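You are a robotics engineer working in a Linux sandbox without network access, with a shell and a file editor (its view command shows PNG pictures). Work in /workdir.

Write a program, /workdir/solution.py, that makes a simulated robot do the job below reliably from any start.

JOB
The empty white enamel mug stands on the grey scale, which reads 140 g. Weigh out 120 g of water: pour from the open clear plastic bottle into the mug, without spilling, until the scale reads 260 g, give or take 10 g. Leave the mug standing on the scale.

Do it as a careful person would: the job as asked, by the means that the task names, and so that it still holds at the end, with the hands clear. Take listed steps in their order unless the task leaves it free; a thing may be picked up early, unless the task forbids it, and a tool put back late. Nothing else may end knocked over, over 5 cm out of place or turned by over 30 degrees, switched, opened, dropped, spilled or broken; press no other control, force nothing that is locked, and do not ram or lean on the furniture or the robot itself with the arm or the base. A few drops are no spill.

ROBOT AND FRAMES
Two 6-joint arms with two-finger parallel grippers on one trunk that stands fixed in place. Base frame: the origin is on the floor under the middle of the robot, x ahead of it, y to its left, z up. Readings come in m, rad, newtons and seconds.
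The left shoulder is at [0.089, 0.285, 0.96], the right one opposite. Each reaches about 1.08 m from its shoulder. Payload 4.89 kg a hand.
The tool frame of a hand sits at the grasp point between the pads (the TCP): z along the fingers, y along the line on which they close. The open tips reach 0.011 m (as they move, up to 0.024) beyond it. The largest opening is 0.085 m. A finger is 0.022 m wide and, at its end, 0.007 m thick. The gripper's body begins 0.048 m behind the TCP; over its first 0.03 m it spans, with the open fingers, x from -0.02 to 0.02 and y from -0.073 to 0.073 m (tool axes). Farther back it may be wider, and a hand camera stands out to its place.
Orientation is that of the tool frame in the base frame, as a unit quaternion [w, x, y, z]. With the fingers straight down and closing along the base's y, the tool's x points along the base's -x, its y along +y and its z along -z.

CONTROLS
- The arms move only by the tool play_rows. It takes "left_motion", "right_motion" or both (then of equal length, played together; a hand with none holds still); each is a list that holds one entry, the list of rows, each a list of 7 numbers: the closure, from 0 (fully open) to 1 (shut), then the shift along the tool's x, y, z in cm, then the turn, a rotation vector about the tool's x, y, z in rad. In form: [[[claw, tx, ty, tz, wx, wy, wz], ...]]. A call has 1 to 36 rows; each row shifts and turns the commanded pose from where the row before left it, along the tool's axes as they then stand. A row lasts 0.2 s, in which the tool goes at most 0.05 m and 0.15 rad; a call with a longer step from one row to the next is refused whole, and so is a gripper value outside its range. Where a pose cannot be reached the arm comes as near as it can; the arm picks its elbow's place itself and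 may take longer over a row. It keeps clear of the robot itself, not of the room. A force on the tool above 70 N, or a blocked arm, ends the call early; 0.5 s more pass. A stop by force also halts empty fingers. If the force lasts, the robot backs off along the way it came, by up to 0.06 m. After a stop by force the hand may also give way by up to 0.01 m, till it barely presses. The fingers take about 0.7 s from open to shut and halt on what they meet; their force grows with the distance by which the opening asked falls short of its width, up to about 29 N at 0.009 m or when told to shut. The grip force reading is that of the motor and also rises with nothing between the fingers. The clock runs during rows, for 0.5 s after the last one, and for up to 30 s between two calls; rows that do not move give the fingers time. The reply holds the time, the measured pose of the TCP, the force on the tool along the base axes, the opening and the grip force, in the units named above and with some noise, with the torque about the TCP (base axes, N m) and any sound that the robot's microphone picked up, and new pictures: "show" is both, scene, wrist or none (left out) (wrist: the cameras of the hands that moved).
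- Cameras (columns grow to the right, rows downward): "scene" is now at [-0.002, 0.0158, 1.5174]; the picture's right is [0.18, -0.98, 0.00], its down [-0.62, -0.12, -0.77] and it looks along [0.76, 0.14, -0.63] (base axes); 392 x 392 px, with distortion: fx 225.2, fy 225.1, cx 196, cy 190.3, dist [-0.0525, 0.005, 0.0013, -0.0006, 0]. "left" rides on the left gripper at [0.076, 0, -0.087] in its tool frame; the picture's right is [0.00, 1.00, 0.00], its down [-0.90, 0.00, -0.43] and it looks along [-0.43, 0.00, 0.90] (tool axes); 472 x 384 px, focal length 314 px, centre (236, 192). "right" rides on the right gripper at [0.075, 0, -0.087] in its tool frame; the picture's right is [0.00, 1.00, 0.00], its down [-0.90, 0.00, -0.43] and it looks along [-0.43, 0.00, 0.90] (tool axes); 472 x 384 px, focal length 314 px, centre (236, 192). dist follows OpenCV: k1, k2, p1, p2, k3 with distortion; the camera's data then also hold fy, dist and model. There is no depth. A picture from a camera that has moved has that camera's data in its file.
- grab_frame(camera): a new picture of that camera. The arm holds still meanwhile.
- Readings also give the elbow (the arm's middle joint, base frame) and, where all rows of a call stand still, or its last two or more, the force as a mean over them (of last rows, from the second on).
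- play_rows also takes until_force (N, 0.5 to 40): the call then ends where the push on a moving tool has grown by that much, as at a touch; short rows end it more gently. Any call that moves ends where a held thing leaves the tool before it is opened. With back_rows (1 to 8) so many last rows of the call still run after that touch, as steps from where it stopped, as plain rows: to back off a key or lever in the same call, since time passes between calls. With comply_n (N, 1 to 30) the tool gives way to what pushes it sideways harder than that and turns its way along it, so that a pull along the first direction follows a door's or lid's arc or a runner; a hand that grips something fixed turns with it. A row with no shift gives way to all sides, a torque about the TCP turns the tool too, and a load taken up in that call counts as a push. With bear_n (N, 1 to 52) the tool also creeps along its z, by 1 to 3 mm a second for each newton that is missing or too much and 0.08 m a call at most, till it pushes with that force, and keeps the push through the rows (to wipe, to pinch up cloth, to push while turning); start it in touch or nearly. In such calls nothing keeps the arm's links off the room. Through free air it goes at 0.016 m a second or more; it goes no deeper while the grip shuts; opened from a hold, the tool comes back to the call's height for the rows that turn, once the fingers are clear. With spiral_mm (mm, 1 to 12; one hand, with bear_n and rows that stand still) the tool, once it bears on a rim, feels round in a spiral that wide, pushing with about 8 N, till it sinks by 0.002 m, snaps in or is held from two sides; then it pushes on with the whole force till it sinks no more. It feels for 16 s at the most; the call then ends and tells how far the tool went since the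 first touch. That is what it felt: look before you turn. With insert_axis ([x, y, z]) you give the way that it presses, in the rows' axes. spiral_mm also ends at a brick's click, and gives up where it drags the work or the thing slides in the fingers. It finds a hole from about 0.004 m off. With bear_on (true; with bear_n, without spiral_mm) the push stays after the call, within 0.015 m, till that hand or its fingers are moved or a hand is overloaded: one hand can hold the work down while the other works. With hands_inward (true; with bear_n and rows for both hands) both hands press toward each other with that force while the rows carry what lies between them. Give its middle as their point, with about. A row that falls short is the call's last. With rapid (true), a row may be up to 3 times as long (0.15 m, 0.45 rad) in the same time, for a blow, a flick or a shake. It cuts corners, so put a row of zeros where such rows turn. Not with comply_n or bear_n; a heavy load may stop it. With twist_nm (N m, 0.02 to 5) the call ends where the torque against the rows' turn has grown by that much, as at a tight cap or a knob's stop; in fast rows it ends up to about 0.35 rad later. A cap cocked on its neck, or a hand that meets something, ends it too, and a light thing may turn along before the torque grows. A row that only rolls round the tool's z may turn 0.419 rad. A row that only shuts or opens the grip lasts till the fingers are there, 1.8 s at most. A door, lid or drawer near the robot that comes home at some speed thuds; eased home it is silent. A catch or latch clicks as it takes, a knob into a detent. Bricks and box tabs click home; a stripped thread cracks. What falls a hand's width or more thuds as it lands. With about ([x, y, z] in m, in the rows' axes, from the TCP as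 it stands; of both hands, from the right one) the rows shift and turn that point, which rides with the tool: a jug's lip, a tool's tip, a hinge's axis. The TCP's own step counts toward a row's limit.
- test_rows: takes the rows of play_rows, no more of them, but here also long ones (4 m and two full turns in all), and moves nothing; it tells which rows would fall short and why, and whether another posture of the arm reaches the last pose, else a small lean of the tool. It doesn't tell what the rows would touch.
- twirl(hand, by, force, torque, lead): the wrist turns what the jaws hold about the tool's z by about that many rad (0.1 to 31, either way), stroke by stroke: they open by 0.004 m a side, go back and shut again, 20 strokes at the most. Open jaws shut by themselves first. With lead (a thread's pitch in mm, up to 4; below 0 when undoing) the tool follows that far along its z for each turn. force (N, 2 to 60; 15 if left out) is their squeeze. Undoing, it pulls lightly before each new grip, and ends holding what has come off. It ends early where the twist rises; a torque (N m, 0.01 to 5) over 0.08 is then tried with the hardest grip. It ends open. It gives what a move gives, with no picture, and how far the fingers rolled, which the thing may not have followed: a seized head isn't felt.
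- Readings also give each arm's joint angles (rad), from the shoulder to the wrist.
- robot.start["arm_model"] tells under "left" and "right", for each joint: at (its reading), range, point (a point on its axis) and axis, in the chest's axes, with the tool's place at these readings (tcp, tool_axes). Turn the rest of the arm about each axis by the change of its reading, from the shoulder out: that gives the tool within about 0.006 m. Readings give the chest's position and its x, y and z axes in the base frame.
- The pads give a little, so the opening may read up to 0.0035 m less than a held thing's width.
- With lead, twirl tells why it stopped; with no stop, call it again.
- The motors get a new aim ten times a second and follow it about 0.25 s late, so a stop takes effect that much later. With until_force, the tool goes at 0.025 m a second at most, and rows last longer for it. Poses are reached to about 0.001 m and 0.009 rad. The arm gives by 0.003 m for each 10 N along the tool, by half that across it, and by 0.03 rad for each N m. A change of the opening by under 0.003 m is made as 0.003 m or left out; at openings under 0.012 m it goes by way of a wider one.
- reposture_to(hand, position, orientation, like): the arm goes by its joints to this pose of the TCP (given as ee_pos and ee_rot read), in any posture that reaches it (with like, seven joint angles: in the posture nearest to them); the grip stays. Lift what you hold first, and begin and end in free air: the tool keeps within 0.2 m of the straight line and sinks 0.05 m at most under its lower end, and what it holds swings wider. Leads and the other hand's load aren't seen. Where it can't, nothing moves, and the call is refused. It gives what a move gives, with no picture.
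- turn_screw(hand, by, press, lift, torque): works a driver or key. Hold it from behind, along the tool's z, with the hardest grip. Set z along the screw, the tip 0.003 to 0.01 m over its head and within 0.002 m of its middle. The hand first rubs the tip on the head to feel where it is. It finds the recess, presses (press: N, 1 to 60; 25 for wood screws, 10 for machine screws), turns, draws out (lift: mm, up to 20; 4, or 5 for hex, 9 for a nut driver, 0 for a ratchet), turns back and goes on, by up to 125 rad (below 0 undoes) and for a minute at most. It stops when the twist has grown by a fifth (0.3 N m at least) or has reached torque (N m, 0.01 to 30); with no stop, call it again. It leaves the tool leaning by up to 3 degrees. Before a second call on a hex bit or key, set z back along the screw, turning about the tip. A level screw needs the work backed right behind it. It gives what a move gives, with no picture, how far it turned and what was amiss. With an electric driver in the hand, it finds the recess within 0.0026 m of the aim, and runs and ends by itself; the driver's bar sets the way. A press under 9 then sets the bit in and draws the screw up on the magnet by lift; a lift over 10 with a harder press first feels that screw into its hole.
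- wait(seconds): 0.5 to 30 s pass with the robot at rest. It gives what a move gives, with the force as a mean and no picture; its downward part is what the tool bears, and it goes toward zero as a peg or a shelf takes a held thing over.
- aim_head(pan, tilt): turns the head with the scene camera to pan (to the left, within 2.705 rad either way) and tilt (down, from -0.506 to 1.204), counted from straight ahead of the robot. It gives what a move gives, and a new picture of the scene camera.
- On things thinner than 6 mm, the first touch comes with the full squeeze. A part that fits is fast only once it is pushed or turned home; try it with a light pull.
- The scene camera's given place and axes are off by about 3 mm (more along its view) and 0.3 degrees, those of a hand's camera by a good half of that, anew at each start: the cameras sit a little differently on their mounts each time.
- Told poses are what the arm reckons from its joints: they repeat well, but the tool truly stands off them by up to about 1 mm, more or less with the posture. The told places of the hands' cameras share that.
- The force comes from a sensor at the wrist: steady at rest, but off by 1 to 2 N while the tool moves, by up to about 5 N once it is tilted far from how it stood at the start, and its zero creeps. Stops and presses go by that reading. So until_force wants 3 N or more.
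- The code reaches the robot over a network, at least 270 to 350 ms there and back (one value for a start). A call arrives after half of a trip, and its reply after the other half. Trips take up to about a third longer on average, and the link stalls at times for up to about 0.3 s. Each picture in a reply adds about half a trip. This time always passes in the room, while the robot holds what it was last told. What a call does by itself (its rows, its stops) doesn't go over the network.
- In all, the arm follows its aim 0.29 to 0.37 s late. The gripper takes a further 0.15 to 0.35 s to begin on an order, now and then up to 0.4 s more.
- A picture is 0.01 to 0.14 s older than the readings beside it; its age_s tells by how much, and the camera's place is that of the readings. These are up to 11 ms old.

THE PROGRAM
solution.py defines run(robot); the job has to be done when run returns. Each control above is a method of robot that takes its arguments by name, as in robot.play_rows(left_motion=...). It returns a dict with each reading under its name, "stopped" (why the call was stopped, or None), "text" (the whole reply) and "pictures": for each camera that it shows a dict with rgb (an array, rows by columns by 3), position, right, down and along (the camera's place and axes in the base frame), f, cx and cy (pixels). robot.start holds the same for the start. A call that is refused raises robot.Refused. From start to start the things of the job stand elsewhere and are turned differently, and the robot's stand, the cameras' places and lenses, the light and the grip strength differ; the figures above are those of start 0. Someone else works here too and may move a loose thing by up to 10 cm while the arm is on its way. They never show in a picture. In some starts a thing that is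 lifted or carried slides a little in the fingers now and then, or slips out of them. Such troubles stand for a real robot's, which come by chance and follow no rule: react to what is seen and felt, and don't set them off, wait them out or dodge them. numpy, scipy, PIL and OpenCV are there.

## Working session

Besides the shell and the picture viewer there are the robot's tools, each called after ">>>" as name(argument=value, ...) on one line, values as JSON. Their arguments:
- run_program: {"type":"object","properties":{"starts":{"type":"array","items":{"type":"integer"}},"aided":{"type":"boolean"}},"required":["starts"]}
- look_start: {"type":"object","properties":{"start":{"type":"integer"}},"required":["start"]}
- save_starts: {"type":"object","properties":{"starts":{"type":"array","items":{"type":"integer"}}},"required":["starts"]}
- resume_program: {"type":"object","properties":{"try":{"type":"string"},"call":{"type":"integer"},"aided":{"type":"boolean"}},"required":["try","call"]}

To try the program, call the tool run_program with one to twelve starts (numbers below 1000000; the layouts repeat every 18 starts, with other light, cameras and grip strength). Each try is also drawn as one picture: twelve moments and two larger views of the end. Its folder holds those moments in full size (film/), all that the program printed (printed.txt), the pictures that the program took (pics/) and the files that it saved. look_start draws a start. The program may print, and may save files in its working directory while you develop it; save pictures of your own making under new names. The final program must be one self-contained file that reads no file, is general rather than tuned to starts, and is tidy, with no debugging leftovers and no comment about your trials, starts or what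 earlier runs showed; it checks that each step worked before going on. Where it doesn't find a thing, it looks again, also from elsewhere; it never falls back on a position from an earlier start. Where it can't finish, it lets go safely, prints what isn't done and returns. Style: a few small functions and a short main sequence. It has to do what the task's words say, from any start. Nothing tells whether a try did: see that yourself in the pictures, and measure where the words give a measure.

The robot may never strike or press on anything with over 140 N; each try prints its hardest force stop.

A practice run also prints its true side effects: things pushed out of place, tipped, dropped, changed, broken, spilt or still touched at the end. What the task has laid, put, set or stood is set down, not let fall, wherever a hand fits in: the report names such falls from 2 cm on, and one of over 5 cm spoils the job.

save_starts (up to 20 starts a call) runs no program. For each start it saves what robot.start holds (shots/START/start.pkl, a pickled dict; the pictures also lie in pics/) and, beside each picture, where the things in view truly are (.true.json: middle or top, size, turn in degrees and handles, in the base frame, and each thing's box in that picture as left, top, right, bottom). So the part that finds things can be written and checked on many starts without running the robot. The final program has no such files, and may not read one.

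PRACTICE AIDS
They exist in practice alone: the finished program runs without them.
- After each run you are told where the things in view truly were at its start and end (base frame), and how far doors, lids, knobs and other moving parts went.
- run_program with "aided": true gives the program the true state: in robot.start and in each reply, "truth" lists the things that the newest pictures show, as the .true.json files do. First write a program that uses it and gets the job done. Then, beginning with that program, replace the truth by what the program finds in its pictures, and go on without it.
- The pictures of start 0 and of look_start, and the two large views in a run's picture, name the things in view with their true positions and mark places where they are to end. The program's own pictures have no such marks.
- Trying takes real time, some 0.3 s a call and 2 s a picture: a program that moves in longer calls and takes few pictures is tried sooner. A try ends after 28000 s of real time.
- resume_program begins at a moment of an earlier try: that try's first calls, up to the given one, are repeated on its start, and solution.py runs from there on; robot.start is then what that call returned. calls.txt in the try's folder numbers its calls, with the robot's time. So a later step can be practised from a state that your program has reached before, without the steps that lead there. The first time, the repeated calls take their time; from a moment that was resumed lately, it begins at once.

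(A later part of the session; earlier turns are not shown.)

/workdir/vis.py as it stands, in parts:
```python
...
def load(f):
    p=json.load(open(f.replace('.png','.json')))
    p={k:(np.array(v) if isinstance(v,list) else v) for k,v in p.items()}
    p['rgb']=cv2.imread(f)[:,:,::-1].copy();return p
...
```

```bash
cd /workdir && cat main.tpl && cat wrap.py build.py tr.py
```

```text
"""Weigh out water: pour from the bottle into the mug until the scale reads the target.

The left hand takes the bottle from the side and rolls it about its lip. The right
hand's camera watches the scale's display, the mug's blue rim and the bottle's yellow
neck ring. Lengths are in metres, tilts in degrees, weights in grams.
"""
import cv2
import numpy as np
from scipy.ndimage import map_coordinates
from scipy.optimize import minimize
from scipy.spatial.transform import Rotation

EMPTY, TARGET, TOLERANCE = 140, 260, 10
ENOUGH = TARGET - TOLERANCE // 2

# Sizes of the things.
RIM_RADIUS, RIM_OVER_SCALE, RIM_OVER_BENCH = 0.0432, 0.079, 0.097
RING_RADIUS, RING_OVER_BENCH = 0.0158, 0.199
MOUTH_RADIUS, MOUTH_OVER_RING = 0.011, 0.014

# The grasp: its heading, and heights of the hand relative to the neck ring and to the grasp.
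HEADING = -0.25
RING_OVER_GRASP, HOVER, LIFT = 0.112, 0.042, 0.045
SIDE_POSTURE = [0.0, 0.1, 0.0, 2.4, 1.0, -1.57, 0.0]

# The lip's way as the bottle tilts: tilt, distance short of the mug's middle, height over its rim.
LIP_PATH = np.array([(0, 0.120, 0.160), (15, 0.090, 0.158), (30, 0.060, 0.142), (45, 0.030, 0.112),
                     (55, 0.012, 0.085), (67, 0.010, 0.050), (76, 0.010, 0.031), (85, 0.010, 0.023)])
DRY_TILT, MAX_TILT = 60.0, 98.0

# Places for the right camera while pouring, and what it aims at, from the middle of the rim.
WATCH_PLACES = [(-0.15, -0.07, 0.22), (-0.20, -0.05, 0.21), (-0.14, -0.11, 0.23)]
WATCH_TARGET = (-0.025, 0.015, 0.005)

# The display's type, 0 to 9 and g: ink from . (none) to 9 (full), GLYPH_STEP a character.
GLYPH_SHEET = """
@SHEET@
"""
GLYPH_STEP, GLYPH_WIDTH, MARGIN = 0.001016, 11, 2
GLYPHS = np.hsplit(np.float32([list(row) for row in GLYPH_SHEET.replace(".", "0").split()]) / 9, 11)

UP = np.array([0.0, 0.0, 1.0])
CAMERA_PLACE = np.array([0.075, 0.0, -0.087])
CAMERA_AXES = Rotation.from_matrix([[0, -0.902, -0.432], [1, 0, 0], [0, -0.432, 0.902]])


class Unfinished(Exception):
    """A step of the job could not be done."""


class Dropped(Unfinished):
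    """The bottle is no longer between the fingers."""


# ---------------------------------------------------------------- geometry

def unit(vector):
    return np.asarray(vector, float) / np.linalg.norm(vector)


def level(heading):
    return np.array([np.cos(heading), np.sin(heading), 0.0])


def side_grip(tilt=0.0, heading=HEADING):
    """Tool turn with level fingers and the camera on top, rolled to the right by tilt."""
    ahead = level(heading)
    upright = Rotation.from_matrix(np.c_[UP, np.cross(ahead, UP), ahead])
    return upright * Rotation.from_rotvec([0, 0, np.radians(tilt)])


def camera_pose(eye, target):
    """Tool pose that has the hand's camera at eye, looking down and ahead at target."""
    along = unit(np.subtract(target, eye))
    right = unit(np.cross(UP, along))
    turn = Rotation.from_matrix(np.c_[right, np.cross(along, right), along]) * CAMERA_AXES.inv()
    return eye - turn.apply(CAMERA_PLACE), turn


def circle(centre, axis, radius, count=72):
    first = unit(np.cross(axis, [0.0, 1.0, 0.0]))
    angles = np.linspace(0, 2 * np.pi, count, endpoint=False)[:, None]
    return centre + radius * (np.cos(angles) * first + np.sin(angles) * np.cross(axis, first))


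def ray(picture, column, row):
    return (picture["along"] + (column + 0.5 - picture["cx"]) / picture["f"] * picture["right"]
            + (row + 0.5 - picture["cy"]) / picture["f"] * picture["down"])


def sample(image, picture, points, outside=0.0):
    """Values that an image made from the picture has at points of the base frame."""
    offsets = points - picture["position"]
    zoom = picture["f"] / np.maximum(offsets @ picture["along"], 1e-3)
    rows = picture["cy"] - 0.5 + zoom * (offsets @ picture["down"])
    columns = picture["cx"] - 0.5 + zoom * (offsets @ picture["right"])
    return map_coordinates(image, [rows, columns], order=1, cval=outside)


def level_grid(centre, heading, step, rows, columns):
    """Points of a level plane, laid out like a picture from above whose top lies toward heading."""
    down, right = np.meshgrid(np.arange(rows) - (rows - 1) / 2, np.arange(columns) - (columns - 1) / 2, indexing="ij")
    return centre - step * (down[..., None] * level(heading) + right[..., None] * level(heading + np.pi / 2))


def climb(score, guess, step):
    """The nearest maximum of score."""
    simplex = np.vstack([guess, guess + step * np.eye(len(guess))])
    return minimize(lambda x: -score(x), guess, method="Nelder-Mead",
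                    options={"initial_simplex": simplex, "xatol": 1e-4, "fatol": 1.0}).x


# ---------------------------------------------------------------- seeing the mug and the bottle

def colours(picture):
    return cv2.split(cv2.GaussianBlur(picture["rgb"].astype(np.float32), (0, 0), 0.7))


def blue_lines(picture):
    """From 0 to 1: how much each pixel looks like a thin blue line on grey or white."""
    red, green, blue = colours(picture)
    blueness = (blue - (red + green) / 2) / ((red + green + blue) / 3 + 30)
    lines = cv2.morphologyEx(blueness, cv2.MORPH_TOPHAT, np.ones((9, 9)))
    return np.tanh(lines / 0.1) * (blueness - lines > -0.3)


def yellow_lines(picture):
    """By how many grey levels each pixel is more yellow than its surroundings; pale tints do not count."""
    red, green, blue = colours(picture)
    yellowness = np.maximum(np.minimum(red, green) - blue - 0.15 * np.maximum(red, green), 0)
    return cv2.morphologyEx(yellowness, cv2.MORPH_TOPHAT, np.ones((31, 31)))


def rim_seen(lines, picture, rim):
    """The share of a circle of the rim's size that shows blue, less the like share just inside it."""
    on, inside = (np.mean(sample(lines, picture, circle(rim, UP, radius)) > 0.25)
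                  for radius in (RIM_RADIUS, 0.8 * RIM_RADIUS))
    return on - inside


def find_rim(picture, height, spread):
    """Middle of the mug's rim, which lies within spread of that height, or None."""
    lines, eye = blue_lines(picture), picture["position"]
    depth = eye[2] - height
    grid = level_grid(eye - picture["along"] * depth / picture["along"][2], 0.0, 0.001, 560, 560)
    view = sample(lines, picture, grid)
    best, guess = -np.inf, None
    for radius in np.arange(*(1000 * RIM_RADIUS * depth / (depth + np.array([spread, -spread])))):
        reach = np.arange(-int(radius) - 8, int(radius) + 9)
        off = np.hypot(*np.meshgrid(reach, reach)) - radius
        kernel = (np.exp(-(off / 1.5) ** 2) - np.exp(-((np.abs(off) - 5) / 1.5) ** 2) / 2) / radius
        _, peak, _, (column, row) = cv2.minMaxLoc(cv2.filter2D(view, -1, kernel))
        if peak > best:
            best, guess = peak, eye + (grid[row, column] - eye) * 1000 * RIM_RADIUS / radius
    rim = climb(lambda centre: sample(lines, picture, circle(centre, UP, RIM_RADIUS)).mean(), guess, 0.001)
    return rim if rim_seen(lines, picture, rim) > 0.5 else None


def find_standing_ring(picture, height):
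    """Middle of the neck ring of the upright bottle, seen from about its own height, or None."""
    yellow = yellow_lines(picture)
    count, labels = cv2.connectedComponents(cv2.dilate(np.uint8(yellow > 18), np.ones((3, 7))))
    found = []
    for label in range(1, count):
        blob = yellow * (labels == label)
        strength = blob.max()
        rows, columns = np.nonzero(blob > 0.42 * strength)
        width = np.ptp(columns) + 1
        if width < 11 or np.ptp(rows) > 0.6 * width or columns.min() == 0 or columns.max() == blob.shape[1] - 1:
            continue
        row = np.average(rows, weights=blob[rows, columns])
        left, right = ray(picture, columns.min() - 0.5, row), ray(picture, columns.max() + 0.5, row)
        left, right = left / np.linalg.norm(left[:2]), right / np.linalg.norm(right[:2])
        middle = (left + right) / np.linalg.norm((left + right)[:2])
        ring = picture["position"] + middle * 2 * RING_RADIUS / np.linalg.norm((left - right)[:2])
        if abs(ring[2] - height) < 0.025:
            found.append((strength, ring))
    return max(found, key=lambda entry: entry[0])[1] if found else None


def find_held_ring(picture, pose, guess):
    """The neck ring's middle in the frame of the tool that holds the bottle, or None."""
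    position, turn = pose
    yellow = cv2.GaussianBlur(np.minimum(yellow_lines(picture), 50), (0, 0), 1.2)
    shape = turn.apply(circle(np.zeros(3), unit(guess), 0.95 * RING_RADIUS, 36))
    steps = np.arange(-0.035, 0.0351, 0.001)
    places = np.array([guess + (along, 0, ahead) for along in steps for ahead in steps])
    values = sample(yellow, picture, position + turn.apply(places)[:, None] + shape)
    best = np.argmax(values.mean(axis=1) * (1 - 6 * np.linalg.norm(places - guess, axis=1)))
    return places[best] if np.mean(values[best] > 10) > 0.35 else None


# ---------------------------------------------------------------- reading the scale

def lettering(grams, blur=0.6):
    """The ink that the display shows for a weight of three digits."""
    gap = np.zeros((len(GLYPHS[0]), 6), np.float32)
    text = np.hstack([GLYPHS[int(digit)] for digit in f"{grams:03d}"] + [gap, GLYPHS[10]])
    return cv2.GaussianBlur(np.pad(text, MARGIN), (0, 0), blur)


def ink(picture, grid):
    """How much darker than its surroundings each point of the grid is, from 0 to 1."""
    grey = sample(picture["rgb"].mean(axis=2, dtype=np.float32), picture, grid, outside=128.0)
    paper = cv2.morphologyEx(cv2.GaussianBlur(grey, (0, 0), 0.6), cv2.MORPH_CLOSE, np.ones((7, 7)))
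    return 1 - grey / (paper + 1)


def match(image, template):
    _, score, _, corner = cv2.minMaxLoc(cv2.matchTemplate(image, template, cv2.TM_CCOEFF_NORMED))
    return score, corner


def find_display(picture, rim, expected):
    """Middle and heading of the lettering on the scale under the mug, or None."""
    text, found = lettering(expected), []
    for heading in np.radians(np.arange(0, 360, 6)):
        grid = level_grid(rim - UP * RIM_OVER_SCALE - 0.1 * level(heading), heading, GLYPH_STEP, 170, 220)
        score, (column, row) = match(ink(picture, grid), text)
        found.append((score, grid[row + text.shape[0] // 2, column + text.shape[1] // 2], heading))
    score, centre, heading = max(found, key=lambda entry: entry[0])
    return (centre, heading) if score > 0.55 else None


def straighten(patch, text):
    """The part of the patch that shows the text, warped to lie on it."""
    _, (column, row) = match(patch, text)
    _, warp = cv2.findTransformECC(text, patch, np.float32([[1, 0, column], [0, 1, row]]), cv2.MOTION_AFFINE,
                                   (cv2.TERM_CRITERIA_COUNT | cv2.TERM_CRITERIA_EPS, 40, 1e-4), None, 3)
    return cv2.warpAffine(patch, warp, text.shape[::-1], flags=cv2.INTER_CUBIC | cv2.WARP_INVERSE_MAP)


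def read_digit(text, place):
    """The digit at that place of a straightened text, and whether it is beyond doubt."""
    left = MARGIN + GLYPH_WIDTH * place
    cell = text[MARGIN:-MARGIN, left:left + GLYPH_WIDTH]
    misfits = [1 - max(match(cv2.GaussianBlur(np.pad(glyph, 1), (0, 0), blur), cell)[0] for blur in (0.3, 0.7, 1.1))
               for glyph in GLYPHS[:10]]
    best, second = np.sort(misfits)[:2]
    return int(np.argmin(misfits)), best < 0.15 and second > 1.3 * best and cell.max() > 0.25


def read_display(picture, display, expected):
    """The weight on the display, or None where it is not clearly legible."""
    patch = ink(picture, level_grid(*display, GLYPH_STEP, 50, 80))
    for _ in range(3):
        try:
            text = straighten(patch, lettering(expected))
        except cv2.error:
            return None
        digits, sure = zip(*(read_digit(text, place) for place in range(3)))
        grams = 100 * digits[0] + 10 * digits[1] + digits[2]
        if grams == expected:
            return grams if all(sure) else None
        expected = grams
    return None


# ---------------------------------------------------------------- moving

class Arm:
    def __init__(self, robot, side):
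        self.robot, self.side, self.state, self.closure = robot, side, robot.start, 0.0

    def reading(self, name):
        return self.state[f"{self.side}_{name}"]

    def pose(self):
        return np.array(self.reading("ee_pos")), Rotation.from_quat(np.roll(self.reading("ee_rot"), -1))

    def look(self):
        return self.robot.grab_frame(camera=self.side)["pictures"][self.side]

    def lift_force(self):
        self.state = self.robot.wait(seconds=0.6)
        return self.reading("mean force")[2]

    def play(self, rows, **options):
        """Plays rows of any number, and tells whether they ran without a stop."""
        for first in range(0, len(rows), 36):
            motion = {f"{self.side}_motion": [np.array(rows[first:first + 36], float).tolist()]}
            self.state = self.robot.play_rows(**motion, show="none", **options)
            if self.state["stopped"]:
                return False
        return True

    def grip(self, closure):
        self.closure = closure
        self.play([[closure, 0, 0, 0, 0, 0, 0]])

    def follow(self, poses, origin=None, **options):
        """Goes through the poses, one a row, and tells whether it arrived."""
        position, turn = origin or self.pose()
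        rows = []
        for next_position, next_turn in poses:
            shift = 100 * turn.inv().apply(next_position - position)
            rows.append([self.closure, *shift, *(turn.inv() * next_turn).as_rotvec()])
            position, turn = next_position, next_turn
        return self.play(rows, **options) and np.linalg.norm(self.pose()[0] - position) < 0.008

    def move(self, goal, goal_turn=None, speed=0.15, **options):
        position, turn = self.pose()
        spin = np.zeros(3) if goal_turn is None else (turn.inv() * goal_turn).as_rotvec()
        seconds = max(np.linalg.norm(goal - position) / speed, np.linalg.norm(spin) / 0.45)
        return self.follow([(position + share * (goal - position), turn * Rotation.from_rotvec(share * spin))
                            for share in eased(seconds)], **options)


def eased(seconds):
    """Shares of a way, one a row, that start and end gently."""
    count = int(seconds / 0.2) + 2
    return (1 - np.cos(np.pi * np.arange(1, count + 1) / count)) / 2


# ---------------------------------------------------------------- the scale, watched by the right hand

class Scale:
    def __init__(self, arm):
        self.arm, self.grams = arm, EMPTY
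        self.rim = self.display = self.picture = None

    def find(self):
        """Looks over the bench for the mug, then from close by."""
        for x, y in ((0.70, -0.20), (0.68, -0.40), (0.74, -0.05), (0.55, -0.20)):
            self.arm.move(*camera_pose(np.array([x, y, 1.15]), [x + 0.18, y, 0.75]))
            self.rim = find_rim(self.arm.look(), 0.80, 0.10)
            if self.rim is not None and self.watch():
                return
        raise Unfinished("the mug and the scale's display were not found")

    def watch(self, first=0):
        """Puts the camera where it can both measure the rim and read the display, and tells whether it can."""
        for eye in np.roll(WATCH_PLACES, -first, axis=0):
            self.arm.move(*camera_pose(self.rim + eye, self.rim + WATCH_TARGET))
            picture = self.arm.look()
            rim = find_rim(picture, self.rim[2], 0.025)
            if rim is not None:
                self.rim, self.display = rim, find_display(picture, rim, self.grams)
                if self.display is not None and self.read() is not None:
                    return True
        return False

    def read(self):
        """Takes a new picture and returns the weight in it, or None."""
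        for _ in range(2):
            self.picture = self.arm.look()
            grams = read_display(self.picture, self.display, self.grams)
            if grams is not None:
                self.grams = grams
                return grams
        return None

    def mug_in_place(self):
        return rim_seen(blue_lines(self.picture), self.picture, self.rim) > 0.35


# ---------------------------------------------------------------- the bottle, handled by the left hand

class Bottle:
    def __init__(self, arm, bench):
        self.arm, self.ring_height = arm, bench + RING_OVER_BENCH
        self.home = None    # where its neck ring stood
        self.held = None    # the neck ring in the tool's frame, while it is held
        self.tilt = None    # its tilt, while it is at the mug

    def hover(self, ring, gap):
        """Hand position from which the camera sees the ring, with the bottle gap ahead of the grasp point."""
        return np.r_[ring[:2], self.ring_height - RING_OVER_GRASP + HOVER] - gap * level(HEADING)

    def turn_hand_level(self):
        for place in ([0.52, 0.25, 1.00], [0.50, 0.35, 1.08], [0.58, 0.30, 1.15]):
            try:
                self.arm.state = self.arm.robot.reposture_to(
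                    hand="left", position=place, orientation=np.roll(side_grip().as_quat(), 1).tolist(), like=SIDE_POSTURE)
            except self.arm.robot.Refused:
                continue
            if not self.arm.state["stopped"]:
                return
        raise Unfinished("the left hand could not be turned for a grasp from the side")

    def search(self):
        """Scans the bench from its front, with the camera level with the neck ring."""
        for y, heading in ((0.25, -0.1), (0.25, -0.55), (0.30, 0.35), (0.12, -0.2), (0.42, -0.2)):
            self.arm.move(self.hover([0.52, y], 0.0), side_grip(heading=heading))
            ring = find_standing_ring(self.arm.look(), self.ring_height)
            if ring is not None:
                return ring
        raise Unfinished("no upright bottle was found")

    def back_off(self, distance):
        position, turn = self.arm.pose()
        self.arm.move(position - turn.apply([0, 0, distance]), speed=0.1)

    def approach(self, ring):
        """Brings the open fingers round the bottle in stages, with a new look after each."""
        gaps, stage = (0.20, 0.12, 0.06, 0.0), 0
        for _ in range(20):
            arrived = self.arm.move(self.hover(ring, gaps[stage]), side_grip(), speed=0.1 if stage else 0.15)
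            seen = find_standing_ring(self.arm.look(), self.ring_height)
            if seen is not None and arrived and np.linalg.norm((seen - ring)[:2]) < 0.006 + gaps[stage] ** 2:
                if stage == len(gaps) - 1:
                    return seen
                stage += 1
            else:
                self.back_off(max(0.0, 0.15 - gaps[stage]))
                stage = 0
            ring = self.search() if seen is None else seen
        raise Unfinished("the bottle could not be reached")

    def in_hand(self):
        return self.arm.closure > 0 and 0.048 < self.arm.reading("opening") < 0.072

    def check(self, arrived):
        if not self.in_hand():
            raise Dropped("the bottle slipped out of the fingers")
        if not arrived:
            raise Unfinished("the hand with the bottle was stopped on its way")

    def pick_up(self):
        ring = self.approach(self.search())
        grasp = ring - UP * RING_OVER_GRASP
        self.arm.move(grasp, side_grip(), speed=0.08)
        self.arm.grip(1.0)
        self.check(True)
        self.home = ring if self.home is None else self.home
        self.held = np.array([RING_OVER_GRASP, 0.0, 0.0])
        self.check(self.arm.move(grasp + UP * LIFT, speed=0.05))

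    def pour_pose(self, rim, tilt):
        short, height = (np.interp(tilt, LIP_PATH[:, 0], LIP_PATH[:, column]) for column in (1, 2))
        lip = self.held + MOUTH_OVER_RING * unit(self.held) + (0, MOUTH_RADIUS, 0)
        turn = side_grip(tilt)
        return rim + short * level(HEADING + np.pi / 2) + height * UP - turn.apply(lip), turn

    def bring_to(self, rim):
        self.check(self.arm.move(*self.pour_pose(rim, 0.0), speed=0.1))
        self.tilt = 0.0

    def tip(self, rim, tilt, rate=20.0):
        """Rolls the bottle along the lip's path; a slight change goes in a single row."""
        start, self.tilt = self.tilt, tilt
        if abs(tilt - start) <= 3:
            self.check(self.arm.follow([self.pour_pose(rim, tilt)], origin=self.pour_pose(rim, start)))
        else:
            self.check(self.arm.follow([self.pour_pose(rim, start + share * (tilt - start))
                                        for share in eased(abs(tilt - start) / rate)]))

    def track(self, picture, rim):
        """Measures how the bottle sits in the fingers, and moves the lip back if it has shifted."""
        held = find_held_ring(picture, self.arm.pose(), self.held)
        if held is not None and np.linalg.norm(held - self.held) > 0.005:
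            self.held = held
            self.check(self.arm.move(*self.pour_pose(rim, self.tilt), speed=0.02))
        return held is not None

    def put_back(self, rim):
        """Rights the bottle, carries it home, lowers it till the bench bears it and lets go."""
        if self.tilt:
            self.tip(rim, 0.0)
        self.tilt = None
        standing = self.home - side_grip().apply(self.held)
        self.check(self.arm.move(standing + UP * LIFT, side_grip(), speed=0.1))
        hanging = self.arm.lift_force()
        for _ in range(4):
            self.arm.move(standing - UP * 0.02, speed=0.05, until_force=5)
            self.check(True)
            if self.arm.lift_force() > hanging + 2:
                break
        else:
            raise Unfinished("the bench was not felt under the bottle")
        self.let_go()
        ring = find_standing_ring(self.arm.look(), self.ring_height)
        if ring is None or np.linalg.norm(ring - self.home) > 0.04:
            raise Unfinished("the bottle is not seen standing in its place")

    def let_go(self):
        self.arm.grip(0.0)
        self.held = self.tilt = None
        self.back_off(0.08)
        self.arm.move(self.hover(self.arm.pose()[0], 0.08), side_grip())


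# ---------------------------------------------------------------- the job

def tilt_step(tilt, missing, gained):
    """Degrees to tilt further, given the grams still missing and those gained in the last step."""
    grams_per_degree = np.interp(tilt, (55, 64, 70, 76, 82), (1, 3, 6, 14, 22))
    still_to_run = 7.5 * max(gained, 0) ** (2 / 3) - gained
    wanted = min(missing + 10, 42)
    return float(np.clip(0.5 * (wanted - still_to_run) / grams_per_degree, 0.0, 3.0))


def pour(bottle, scale):
    """Tilts step by step until the weight is there, or until the camera no longer vouches for the pour."""
    bottle.tip(scale.rim, DRY_TILT)
    before = scale.grams
    for _ in range(120):
        if scale.read() is None or not scale.mug_in_place():
            break
        gained, before = scale.grams - before, scale.grams
        if scale.grams + 0.7 * gained >= TARGET - 1 or bottle.tilt > MAX_TILT:
            break
        if not bottle.track(scale.picture, scale.rim):
            break
        bottle.tip(scale.rim, bottle.tilt + tilt_step(bottle.tilt, TARGET - scale.grams, gained))
    bottle.tip(scale.rim, DRY_TILT)
    bottle.tip(scale.rim, 0.0)


def weigh_out(bottle, scale):
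    """Pours, if need be again and watched from another place, until the settled reading is near the target."""
    for attempt in range(6):
        if (attempt or scale.read() is None or not scale.mug_in_place()) and not scale.watch(attempt):
            raise Unfinished("the mug and the display can no longer be seen")
        if scale.grams < ENOUGH:
            bottle.bring_to(scale.rim)
            pour(bottle, scale)
        if scale.read() is not None and scale.grams >= ENOUGH:
            return
    raise Unfinished("not enough water came into the mug")


def use_bottle(bottle, scale):
    """Takes the bottle, pours and stands it back; if it slips out, takes it anew."""
    for _ in range(4):
        try:
            bottle.pick_up()
            try:
                weigh_out(bottle, scale)
            finally:
                if bottle.in_hand():
                    bottle.put_back(scale.rim)
            return
        except Dropped:
            bottle.let_go()
    raise Unfinished("the bottle could not be kept in the hand")


def run(robot):
    scale = Scale(Arm(robot, "right"))
    try:
        scale.find()
        bottle = Bottle(Arm(robot, "left"), scale.rim[2] - RIM_OVER_BENCH)
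        bottle.turn_hand_level()
        use_bottle(bottle, scale)
        print("reads", scale.read())
    except Unfinished as problem:
        print("Not done:", problem)


# ---- development wrapper
import pickle as _pk, time as _tm
_run=run
class _Log:
    def __init__(s,robot): s._r=robot;s.start=robot.start;s.Refused=robot.Refused;s.log=[];s.out=open('trace.txt','w');s.last=robot.start
    def __getattr__(s,n):
        def f(**k):
            r=getattr(s._r,n)(**k)
            s.log.append((n,{a:b for a,b in r.items() if a not in('text','pictures','arm_model')},{c:{a:b for a,b in p.items() if a!='rgb'} for c,p in (r.get('pictures') or {}).items()}))
            if 'clock' in r: s.last=r
            line=f"{len(s.log)} {n} {k.get('camera','')}{'L' if 'left_motion' in k else ''}{'R' if 'right_motion' in k else ''}"
            if 'clock' in r: line+=f" t={r['clock']} L={r['left_ee_pos']} F={r.get('left_mean force',r['left_contact_force'])} op={r['left_opening']}"
            if n=='grab_frame' and r.get('truth'):
                for t in r['truth']:
                    if t['name']=='water bottle':
                        p=np.array(s.last['left_ee_pos']);R=Rotation.from_quat(np.roll(s.last['left_ee_rot'],-1))
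                        line+=f" bottle {t['centre']} yaw {t['yaw']} tilt {t['tilt']} inhand {(R.inv().apply(t['centre']-p)*1000).round().tolist()}"
                    if t['name']=='enamel mug': line+=f" mug {t['centre']}"
            if r.get('stopped'): line+=' STOP '+r['stopped'][:150]
            if 'sound' in r['text'].lower() or 'short' in r['text'].lower(): line+=' TEXT '+' | '.join(l for l in r['text'].split('\n') if 'sound' in l.lower() or 'short' in l.lower())
            s.say(line);return r
        return f
    def say(s,x): s.out.write(x+'\n');s.out.flush()
def run(robot):
    L=_Log(robot);G=globals()
    def spy(n):
        f=G[n]
        def g(*a):
            r=f(*a);L.say(f"      {n}{[round(float(x),1) for x in a] if n=='tilt_step' else ''} -> {np.round(r,4).tolist() if isinstance(r,(np.ndarray,float)) else r}");return r
        G[n]=g
    for n in('find_rim','find_display','find_standing_ring','find_held_ring','read_display','tilt_step'): spy(n)
    try: _run(L)
    finally: _pk.dump(L.log,open('log.pkl','wb'))
import sys
s=open('main.tpl').read().replace('@SHEET@',open('sheet.txt').read())
open('final.py','w').write(s)
if len(sys.argv)>1: s+=open(sys.argv[1]).read()
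open('solution.py','w').write(s)
import sys,re
# compact trace
for d in sys.argv[1:]:
    L=open(d+'/trace.txt').read().split('\n');print('==',d)
    reads=[re.search(r'-> (\w+)',l).group(1) for l in L if 'read_display' in l]
    print(' reads',' '.join(reads))
    print(' tilts',' '.join(re.search(r'\[([\d.]+)',l).group(1) for l in L if 'tilt_step' in l))
    H=[]
    for l in L:
        if 'find_held' in l:
            v=eval(l.split('->')[1]);H.append('None' if v is None else f'{v[0]*1000:.0f},{v[2]*1000:.0f}')
    print(' held',' '.join(H))
    last=None
    for l in L:
        m=re.search(r'inhand (\[.*?\])',l)
        if m:
            v=eval(m.group(1))
            if max(map(abs,v))<40 and (last is None or max(abs(a-b) for a,b in zip(v,last))>1.5): print('  true',l[:130]);last=v
    print(' open',sorted(set(re.findall(r'op=([\d.]+)','\n'.join(L)))))
    for l in L:
        if 'standing' in l or 'find_rim' in l: print('  ',l.split('_')[-1].replace(' ->',''),end='')
    print()
    for l in L:
        if 'STOP' in l or 'TEXT' in l or ' wait' in l: print('  ',l[:190])
```

```bash
cd /workdir && cat runs/006_start25/trace.txt | cut -c1-260 | head -70; cat runs/006_start25/printed.txt; ls runs
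```

```text
1 play_rows R t=2.6 L=[0.618, 0.3285, 1.1468] F=[0.2, 0.1, 0.2] op=0.0852
2 grab_frame right bottle [0.957, 0.241, 0.816] yaw 9.0 tilt 0 inhand [-339.0, -88.0, 331.0] mug [0.883, -0.18, 0.768]
      find_rim -> [0.8838, -0.1638, 0.8062]
3 play_rows R t=6.0 L=[0.6181, 0.3284, 1.1468] F=[-0.2, -0.2, 0.0] op=0.0852
4 grab_frame right bottle [0.957, 0.241, 0.816] yaw 9.0 tilt 0 inhand [-339.0, -87.0, 331.0] mug [0.883, -0.18, 0.768]
      find_rim -> [0.8828, -0.1646, 0.8056]
      find_display -> (array([ 0.77823627, -0.16404218,  0.72664482]), np.float64(0.0))
5 grab_frame right bottle [0.957, 0.241, 0.816] yaw 9.0 tilt 0 inhand [-339.0, -87.0, 331.0] mug [0.883, -0.18, 0.768]
      read_display -> 140
6 reposture_to  t=11.8 L=[0.5196, 0.2499, 0.9996] F=[-0.8, -1.3, 5.3] op=0.0852
7 play_rows L t=14.1 L=[0.5204, 0.25, 0.8379] F=[-1.1, -2.0, 5.8] op=0.0852
8 grab_frame left bottle [0.957, 0.241, 0.816] yaw 9.0 tilt 0 inhand [-22.0, -32.0, 436.0] mug [0.883, -0.18, 0.768]
      find_standing_ring -> [0.9587, 0.2418, 0.9118]
9 play_rows L t=17.5 L=[0.7652, 0.29, 0.8379] F=[-1.3, -0.3, 6.2] op=0.0852
10 grab_frame left bottle [0.957, 0.241, 0.816] yaw 9.0 tilt 0 inhand [-22.0, -0.0, 198.0] mug [0.883, -0.18, 0.768]
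      find_standing_ring -> [0.9606, 0.241, 0.911]
11 play_rows L t=20.1 L=[0.8439, 0.2708, 0.8371] F=[-1.3, -0.6, 5.8] op=0.0852
12 grab_frame left bottle [0.957, 0.241, 0.816] yaw 9.0 tilt 0 inhand [-21.0, 1.0, 117.0] mug [0.883, -0.18, 0.768]
      find_standing_ring -> [0.9567, 0.2419, 0.9109]
13 play_rows L t=22.3 L=[0.8988, 0.2563, 0.8382] F=[-1.3, -0.6, 5.6] op=0.0852
14 grab_frame left bottle [0.957, 0.241, 0.816] yaw 9.0 tilt 0 inhand [-22.0, 0.0, 60.0] mug [0.883, -0.18, 0.768]
      find_standing_ring -> [0.9559, 0.2421, 0.9106]
15 play_rows L t=24.5 L=[0.956, 0.2422, 0.837] F=[-1.3, -0.5, 5.5] op=0.0852
16 grab_frame left bottle [0.957, 0.241, 0.816] yaw 9.0 tilt 0 inhand [-21.0, 1.0, 1.0] mug [0.883, -0.18, 0.768]
      find_standing_ring -> [0.9559, 0.2421, 0.9106]
17 play_rows L t=26.7 L=[0.9565, 0.2424, 0.7992] F=[-1.1, -0.5, 5.9] op=0.0852
18 play_rows L t=29.1 L=[0.9561, 0.2424, 0.7992] F=[-1.02, -0.93, 5.97] op=0.06
19 play_rows L t=32.4 L=[0.9563, 0.2424, 0.8445] F=[-1.0, -0.3, 7.7] op=0.0585
20 grab_frame right bottle [0.958, 0.241, 0.817] yaw 1.0 tilt 0 inhand [-28.0, 1.0, 2.0] mug [0.883, -0.18, 0.768]
      read_display -> 140
21 play_rows L t=37.1 L=[0.9148, -0.0369, 0.842] F=[-0.5, 2.3, 12.8] op=0.0588
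22 play_rows L t=41.4 L=[0.9133, -0.0438, 0.8188] F=[-0.7, -0.6, 2.1] op=0.0604
23 grab_frame right bottle [0.916, -0.025, 0.805] yaw -5.0 tilt 51 inhand [-23.0, 2.0, -2.0] mug [0.883, -0.18, 0.768]
      read_display -> 140
      find_held_ring -> None
24 play_rows L t=43.1 L=[0.9133, -0.0438, 0.8188] F=[-0.67, -0.7, 2.09] op=0.0604
25 play_rows L t=47.4 L=[0.9161, -0.037, 0.8431] F=[-0.2, 1.9, 8.2] op=0.0597
26 grab_frame right bottle [0.914, -0.038, 0.818] yaw 0.0 tilt 3 inhand [-25.0, 2.0, -2.0] mug [0.883, -0.18, 0.768]
      read_display -> 140
27 play_rows R t=49.7 L=[0.916, -0.0372, 0.8431] F=[0.2, 1.9, 8.8] op=0.0597
28 grab_frame right bottle [0.914, -0.038, 0.818] yaw 0.0 tilt 3 inhand [-25.0, 2.0, -2.0] mug [0.883, -0.18, 0.768]
      find_rim -> [0.8827, -0.1647, 0.8066]
      find_display -> (array([ 0.778118 , -0.1641936,  0.727635 ]), np.float64(0.0))
29 grab_frame right bottle [0.914, -0.038, 0.818] yaw 0.0 tilt 3 inhand [-25.0, 2.0, -2.0] mug [0.883, -0.18, 0.768]
      read_display -> 140
30 play_rows L t=52.6 L=[0.9154, -0.0374, 0.8429] F=[0.3, 1.7, 12.5] op=0.0592
31 play_rows L t=56.9 L=[0.9124, -0.0442, 0.8188] F=[-1.0, -0.8, 1.6] op=0.06
32 grab_frame right bottle [0.915, -0.026, 0.805] yaw -4.0 tilt 53 inhand [-23.0, 2.0, -2.0] mug [0.883, -0.18, 0.768]
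      read_display -> 140
      find_held_ring -> None
33 play_rows L t=58.5 L=[0.9124, -0.0443, 0.8189] F=[-1.03, -0.68, 1.66] op=0.06
34 play_rows L t=62.9 L=[0.9153, -0.0373, 0.842] F=[-0.2, 1.9, 7.8] op=0.06
35 grab_frame right bottle [0.913, -0.039, 0.818] yaw 0.0 tilt 4 inhand [-24.0, 3.0, -2.0] mug [0.883, -0.18, 0.768]
      read_display -> 140
36 play_rows R t=65.7 L=[0.9152, -0.0374, 0.842] F=[-0.2, 2.2, 7.9] op=0.06
37 grab_frame right bottle [0.913, -0.039, 0.818] yaw 0.0 tilt 4 inhand [-24.0, 3.0, -2.0] mug [0.883, -0.18, 0.768]
      find_rim -> [0.8824, -0.1648, 0.8062]
      find_display -> (array([ 0.77778304, -0.16432031,  0.72718056]), np.float64(0.0))
38 grab_frame right bottle [0.913, -0.039, 0.818] yaw 0.0 tilt 5 inhand [-24.0, 3.0, -2.0] mug [0.883, -0.18, 0.768]
      read_display -> 140
39 play_rows L t=68.5 L=[0.915, -0.0378, 0.8426] F=[0.1, 2.1, 11.4] op=0.0597
40 play_rows L t=72.9 L=[0.9125, -0.0439, 0.8197] F=[-1.1, -0.9, 1.6] op=0.06
41 grab_frame right bottle [0.915, -0.026, 0.806] yaw -4.0 tilt 52 inhand [-22.0, 2.0, -2.0] mug [0.883, -0.18, 0.768]
      read_display -> 140
      find_held_ring -> None
42 play_rows L t=74.6 L=[0.9124, -0.0439, 0.8196] F=[-0.82, -0.99, 1.55] op=0.06
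43 play_rows L t=78.9 L=[0.9156, -0.0379, 0.8421] F=[0.1, 1.3, 6.6] op=0.0597
44 grab_frame right bottle [0.913, -0.039, 0.818] yaw 0.0 tilt 4 inhand [-24.0, 2.0, -2.0] mug [0.883, -0.18, 0.768]
      read_display -> 140
45 play_rows R t=81.1 L=[0.9152, -0.0378, 0.842] F=[0.1, 0.8, 8.5] op=0.0597
Not done: the bench was not felt under the bottle
002_start0
003_start0
004_start16
004_start3
004_start8
005_start1
005_start11
005_start12
005_start2
006_start19
006_start20
006_start22
006_start23
006_start24
006_start25
006_start27
006_start28
```

```bash
cd /workdir && python3 tr.py runs/006_start19 runs/006_start22 runs/006_start28 | cut -c1-420
```

```text
== runs/006_start19
 reads 140 140 140 140 140 140 140 140 140 140 144 155 163 170 180 190 198 207 216 225 233 240 247 252 255 257 259 260 260
 tilts 60.0 63.0 66.0 69.0 72.0 74.4 76.2 77.7 79.0 79.7 80.1 80.6 81.2 81.6 82.0 82.4 82.9 83.3 83.7 84.1 84.3 84.3 84.3 84.4
 held 116,-5 117,-6 116,-5 116,-5 116,-5 116,-5 116,-5 116,-5 116,-5 116,-5 116,-4 116,-4 116,-5 116,-4 116,-4 116,-4 116,-4 116,-5 116,-4 116,-4 116,-4 116,-5 116,-4 116,-4
  true 16 grab_frame left bottle [0.825, 0.303, 0.816] yaw 145.0 tilt 0 inhand [-21.0, -1.0, -6.0] mug [0.883, -0.23, 0.768]
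  true 20 grab_frame right bottle [0.826, 0.304, 0.861] yaw 146.0 tilt 0 inhand [20.0, -1.0, -3.0] mug [0.883, -0.23, 0.768]
 open ['0.0588', '0.0852']
   rim [0.8806, -0.2164, 0.8052]   rim [0.8822, -0.2172, 0.8049]   ring [0.8401, 0.3049, 0.9085]   ring [0.8401, 0.2989, 0.9083]   ring [0.829, 0.3023, 0.9083]   ring [0.8318, 0.3015, 0.9081]   ring [0.8292, 0.302, 0.9076]   ring [0.8364, 0.3011, 0.9085]
   77 wait  t=103.6 L=[0.8333, 0.2999, 0.8364] F=[0.75, -0.59, -2.24] op=0.0588
   78 play_rows L t=106.6 L=[0.8338, 0.3004, 0.7958] F=[0.0, -0.1, 0.7] op=0.0588 STOP stopped in row 6 (left hand): the force on the tool changed by as much as was asked; the commanded pose no
   79 wait  t=108.1 L=[0.8338, 0.3004, 0.7958] F=[0.3, 0.16, 0.58] op=0.0588
== runs/006_start22
 reads 140 140 140 140 140 140 140 140 140 140 144 153 163 172 182 192 201 209 215 224 232 239 248 257 262 262
 tilts 60.0 63.0 66.0 69.0 72.0 74.4 76.2 77.7 79.0 79.7 80.2 80.6 81.1 81.5 81.9 82.3 82.8 83.3 83.7 84.1 84.3
 held 112,3 112,3 114,2 113,2 112,3 113,3 113,3 113,3 113,3 113,3 113,3 113,3 113,3 113,3 113,3 112,4 113,3 113,3 113,3 113,3 113,3
  true 16 grab_frame left bottle [0.931, 0.195, 0.816] yaw 86.0 tilt 0 inhand [-22.0, -0.0, -2.0] mug [0.933, -0.18, 0.768]
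  true 20 grab_frame right bottle [0.93, 0.195, 0.86] yaw 86.0 tilt 0 inhand [20.0, -0.0, 1.0] mug [0.933, -0.18, 0.768]
  true 39 grab_frame right bottle [0.963, -0.055, 0.827] yaw 119.0 tilt 79 inhand [20.0, -2.0, 0.0] mug [0.933, -0.18, 0.768]
  true 43 grab_frame right bottle [0.964, -0.054, 0.827] yaw 122.0 tilt 80 inhand [19.0, -0.0, 1.0] mug [0.933, -0.18, 0.768]
  true 51 grab_frame right bottle [0.964, -0.054, 0.829] yaw 129.0 tilt 82 inhand [20.0, -2.0, 1.0] mug [0.933, -0.18, 0.768]
  true 68 grab_frame right bottle [0.967, -0.04, 0.861] yaw 86.0 tilt 0 inhand [21.0, -0.0, 1.0] mug [0.933, -0.18, 0.768]
 open ['0.0599', '0.0851']
   rim [0.9334, -0.1678, 0.8066]   rim [0.9343, -0.167, 0.8059]   ring [0.978, 0.188, 0.9074]   ring [0.9443, 0.1904, 0.9078]   ring [0.9391, 0.1921, 0.9078]   ring [0.9334, 0.1939, 0.9078]   ring [0.9296, 0.1945, 0.9071]   ring [0.9414, 0.1913, 0.9074]
   70 wait  t=89.4 L=[0.9296, 0.1951, 0.8396] F=[-3.3, 4.47, 0.03] op=0.0599
   71 play_rows L t=92.6 L=[0.9295, 0.194, 0.7959] F=[-3.3, 4.3, 3.4] op=0.0599 STOP stopped in row 6 (left hand): the force on the tool changed by as much as was asked; the commanded pose now 
   72 wait  t=94.1 L=[0.9295, 0.194, 0.7959] F=[-2.97, 4.23, 3.03] op=0.0599
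== runs/006_start28
 reads 140 140 140 140 140 140 140 140 140 140 146 155 161 170 179 189 198 206 215 223 232 240 247 252 254 257 262 262
 tilts 60.0 63.0 66.0 69.0 72.0 74.4 76.2 77.7 79.0 79.6 80.1 80.7 81.2 81.6 82.0 82.4 82.9 83.3 83.7 84.1 84.3 84.3 84.3
 held 110,-3 109,-2 111,-3 111,-4 109,-2 110,-2 109,-2 110,-2 109,-2 110,-2 109,-2 109,-2 109,-2 109,-2 109,-2 110,-2 110,-2 109,-2 109,-2 109,-2 110,-2 110,-2 109,-2
  true 16 grab_frame left bottle [0.793, 0.151, 0.816] yaw 35.0 tilt 0 inhand [-20.0, -0.0, 0.0] mug [0.883, -0.18, 0.768]
  true 20 grab_frame right bottle [0.793, 0.151, 0.862] yaw 34.0 tilt 0 inhand [17.0, -0.0, 1.0] mug [0.883, -0.18, 0.768]
 open ['0.058', '0.0588', '0.0853']
   rim [0.8816, -0.1628, 0.8056]   rim [0.8818, -0.1637, 0.8042]   ring [0.7871, 0.1519, 0.9122]   ring [0.8039, 0.1474, 0.9118]   ring [0.7944, 0.15, 0.9116]   ring [0.7926, 0.1508, 0.9116]   ring [0.7919, 0.1512, 0.9114]   ring [0.7952, 0.1499, 0.912]
   74 wait  t=92.6 L=[0.7911, 0.1514, 0.8434] F=[2.67, -3.78, -6.09] op=0.058
   75 play_rows L t=95.8 L=[0.7927, 0.1512, 0.8001] F=[1.7, -3.5, -2.6] op=0.058 STOP stopped in row 6 (left hand): the force on the tool changed by as much as was asked; the commanded pose now
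   76 wait  t=97.3 L=[0.7926, 0.1512, 0.8001] F=[2.26, -3.07, -2.85] op=0.058
```

```bash
cd /workdir && tail -14 runs/006_start25/trace.txt | cut -c1-170; python3 - <<'E'
import pickle,glob,numpy as np,json
for d in sorted(glob.glob('runs/00[56]*')):
    try: L=pickle.load(open(d+'/log.pkl','rb'))
    except Exception as e: continue
    ix=[i for i,l in enumerate(L) if l[0]=='play_rows' and l[1]['left_opening']<0.07]
    w=[i for i,l in enumerate(L) if l[0]=='wait']
    if not ix or not w: continue
    F=lambda i:L[i][1].get('left_mean force',L[i][1]['left_contact_force'])[2]
    after=[F(i) for i in range(w[-1]+1,len(L)) if L[i][0]=='play_rows']
    print(d,'grip',F(ix[0]),'lift',F(ix[1]),'carry',F(ix[2]),'hang',F(w[0]),'free',after, 'gf',L[ix[1]][1]['left_gripper_force'])
for s in range(18):
    T=json.load(open(glob.glob(f'shots/{s}/pics/*scene*.true.json')[0]))
    T=T if isinstance(T,list) else T.get('things',T)
    if s==0: print(T[0])
    print(s,[(t['name'],t.get('centre',t.get('top'))[:2],round(t['size'][2],3)) for t in T if 'size' in t and t['name'] not in('enamel mug',) and -0.15<t.get('centre',t.get('top'))[1]<0.5 and 0.5<t.get('centre',t.get('top'))[0]<1.1])
E
```

```text
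69 play_rows L t=121.9 L=[0.9125, -0.044, 0.8217] F=[-0.68, -0.76, 1.42] op=0.0597
70 play_rows L t=126.2 L=[0.9153, -0.038, 0.8411] F=[-0.4, -0.5, 3.4] op=0.0597
71 grab_frame right bottle [0.912, -0.039, 0.818] yaw 1.0 tilt 4 inhand [-23.0, 2.0, -3.0] mug [0.883, -0.18, 0.768]
      read_display -> 140
72 play_rows L t=130.8 L=[0.9545, 0.2426, 0.8408] F=[-0.4, -1.3, 1.8] op=0.0604
73 wait  t=132.2 L=[0.9545, 0.2426, 0.8407] F=[-0.6, -1.28, 1.92] op=0.0604
74 play_rows L t=133.7 L=[0.955, 0.2423, 0.8403] F=[0.1, -1.4, 3.3] op=0.06 STOP stopped in row 3 (left hand): the force on the tool changed by as much as was asked; the 
75 wait  t=135.0 L=[0.9548, 0.2424, 0.8404] F=[-0.38, -1.22, 2.17] op=0.0604
76 play_rows L t=136.4 L=[0.955, 0.2423, 0.8403] F=[-0.1, -1.4, 3.7] op=0.06 STOP stopped in row 3 (left hand): the force on the tool changed by as much as was asked; the
77 wait  t=137.8 L=[0.9551, 0.2423, 0.8406] F=[-0.51, -0.94, 1.91] op=0.06
78 play_rows L t=139.2 L=[0.9552, 0.2422, 0.8403] F=[-0.5, -1.0, 3.1] op=0.06 STOP stopped in row 2 (left hand): the force on the tool changed by as much as was asked; th
79 wait  t=140.6 L=[0.9552, 0.2422, 0.8405] F=[-0.59, -0.76, 1.84] op=0.06
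80 play_rows L t=141.9 L=[0.9549, 0.2419, 0.8403] F=[-0.1, -0.4, 3.6] op=0.06 STOP stopped in row 2 (left hand): the force on the tool changed by as much as was asked; th
81 wait  t=143.3 L=[0.9548, 0.2418, 0.8405] F=[-0.66, -0.74, 2.31] op=0.06
runs/005_start11 grip -3.39 lift -8.0 carry -8.5 hang -6.42 free [-3.47, -3.7, -3.8] gf 38.7
runs/005_start12 grip -0.47 lift -5.7 carry -5.6 hang -3.47 free [-0.92, -0.4, -0.6] gf 39.5
runs/006_start19 grip 0.96 lift -4.0 carry -3.6 hang -2.24 free [0.77, 0.7, 0.7] gf 42.1
runs/006_start20 grip 0.65 lift -5.0 carry -3.7 hang -2.42 free [0.18, 0.5, 0.4] gf 35.6
runs/006_start22 grip 3.65 lift -1.1 carry -1.5 hang 0.03 free [3.16, 3.5, 2.6] gf 24.3
runs/006_start23 grip -2.16 lift -7.3 carry -6.7 hang -5.52 free [-2.42, -2.5, -3.0] gf 42.6
runs/006_start24 grip 1.23 lift -3.6 carry -3.3 hang -2.13 free [1.15, 0.7, 1.1] gf 42.9
runs/006_start25 grip 5.97 lift 7.7 carry 12.8 hang 1.92 free [] gf 32.6
runs/006_start27 grip 1.78 lift -5.2 carry -5.1 hang -3.59 free [-0.76, -0.9, -1.1] gf 40.0
runs/006_start28 grip -1.98 lift -7.0 carry -6.5 hang -6.09 free [-2.5, -3.1, -3.4] gf 43.4
{'name': 'water bottle', 'centre': [0.886, 0.397, 0.816], 'size': [0.064, 0.064, 0.213], 'yaw': -147.0, 'tilt': 0, 'foot_top_z': [0.71, 0.923], 'box': [149, 162, 164, 199]}
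0 [('water bottle', [0.886, 0.397], 0.213), ('lid', [0.8, 0.33], 0.013), ('copper lead snip', [0.751, 0.051], 0.006)]
1 [('water bottle', [0.825, 0.303], 0.213)]
2 [('water bottle', [0.974, 0.357], 0.213)]
3 [('water bottle', [0.994, 0.225], 0.213)]
4 [('water bottle', [0.931, 0.195], 0.213)]
5 [('water bottle', [0.832, 0.253], 0.213), ('lid', [0.8, 0.33], 0.013), ('copper lead snip', [0.721, 0.132], 0.006)]
6 [('water bottle', [0.929, 0.205], 0.213)]
7 [('water bottle', [0.957, 0.241], 0.213), ('lid', [0.85, 0.28], 0.013), ('copper lead snip', [0.771, 0.082], 0.006)]
8 [('water bottle', [0.857, 0.182], 0.213), ('lid', [0.9, 0.28], 0.013), ('copper lead snip', [0.821, 0.082], 0.006)]
9 [('water bottle', [0.766, 0.273], 0.213)]
10 [('water bottle', [0.793, 0.151], 0.213)]
11 [('water bottle', [0.876, 0.322], 0.213)]
12 [('water bottle', [1.008, 0.052], 0.213), ('copper lead snip', [0.771, 0.032], 0.006)]
13 [('water bottle', [0.978, 0.121], 0.213), ('lid', [0.85, 0.28], 0.013), ('copper lead snip', [0.771, 0.082], 0.006)]
14 [('water bottle', [1.002, 0.045], 0.213), ('copper lead snip', [0.721, 0.032], 0.006)]
15 [('water bottle', [0.881, 0.297], 0.213)]
16 [('water bottle', [0.912, 0.113], 0.213)]
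17 [('water bottle', [1.018, 0.07], 0.213), ('copper lead snip', [0.771, 0.032], 0.006), ('lid', [0.85, 0.23], 0.013), ('copper lead snip', [0.801, -0.049], 0.006)]
```

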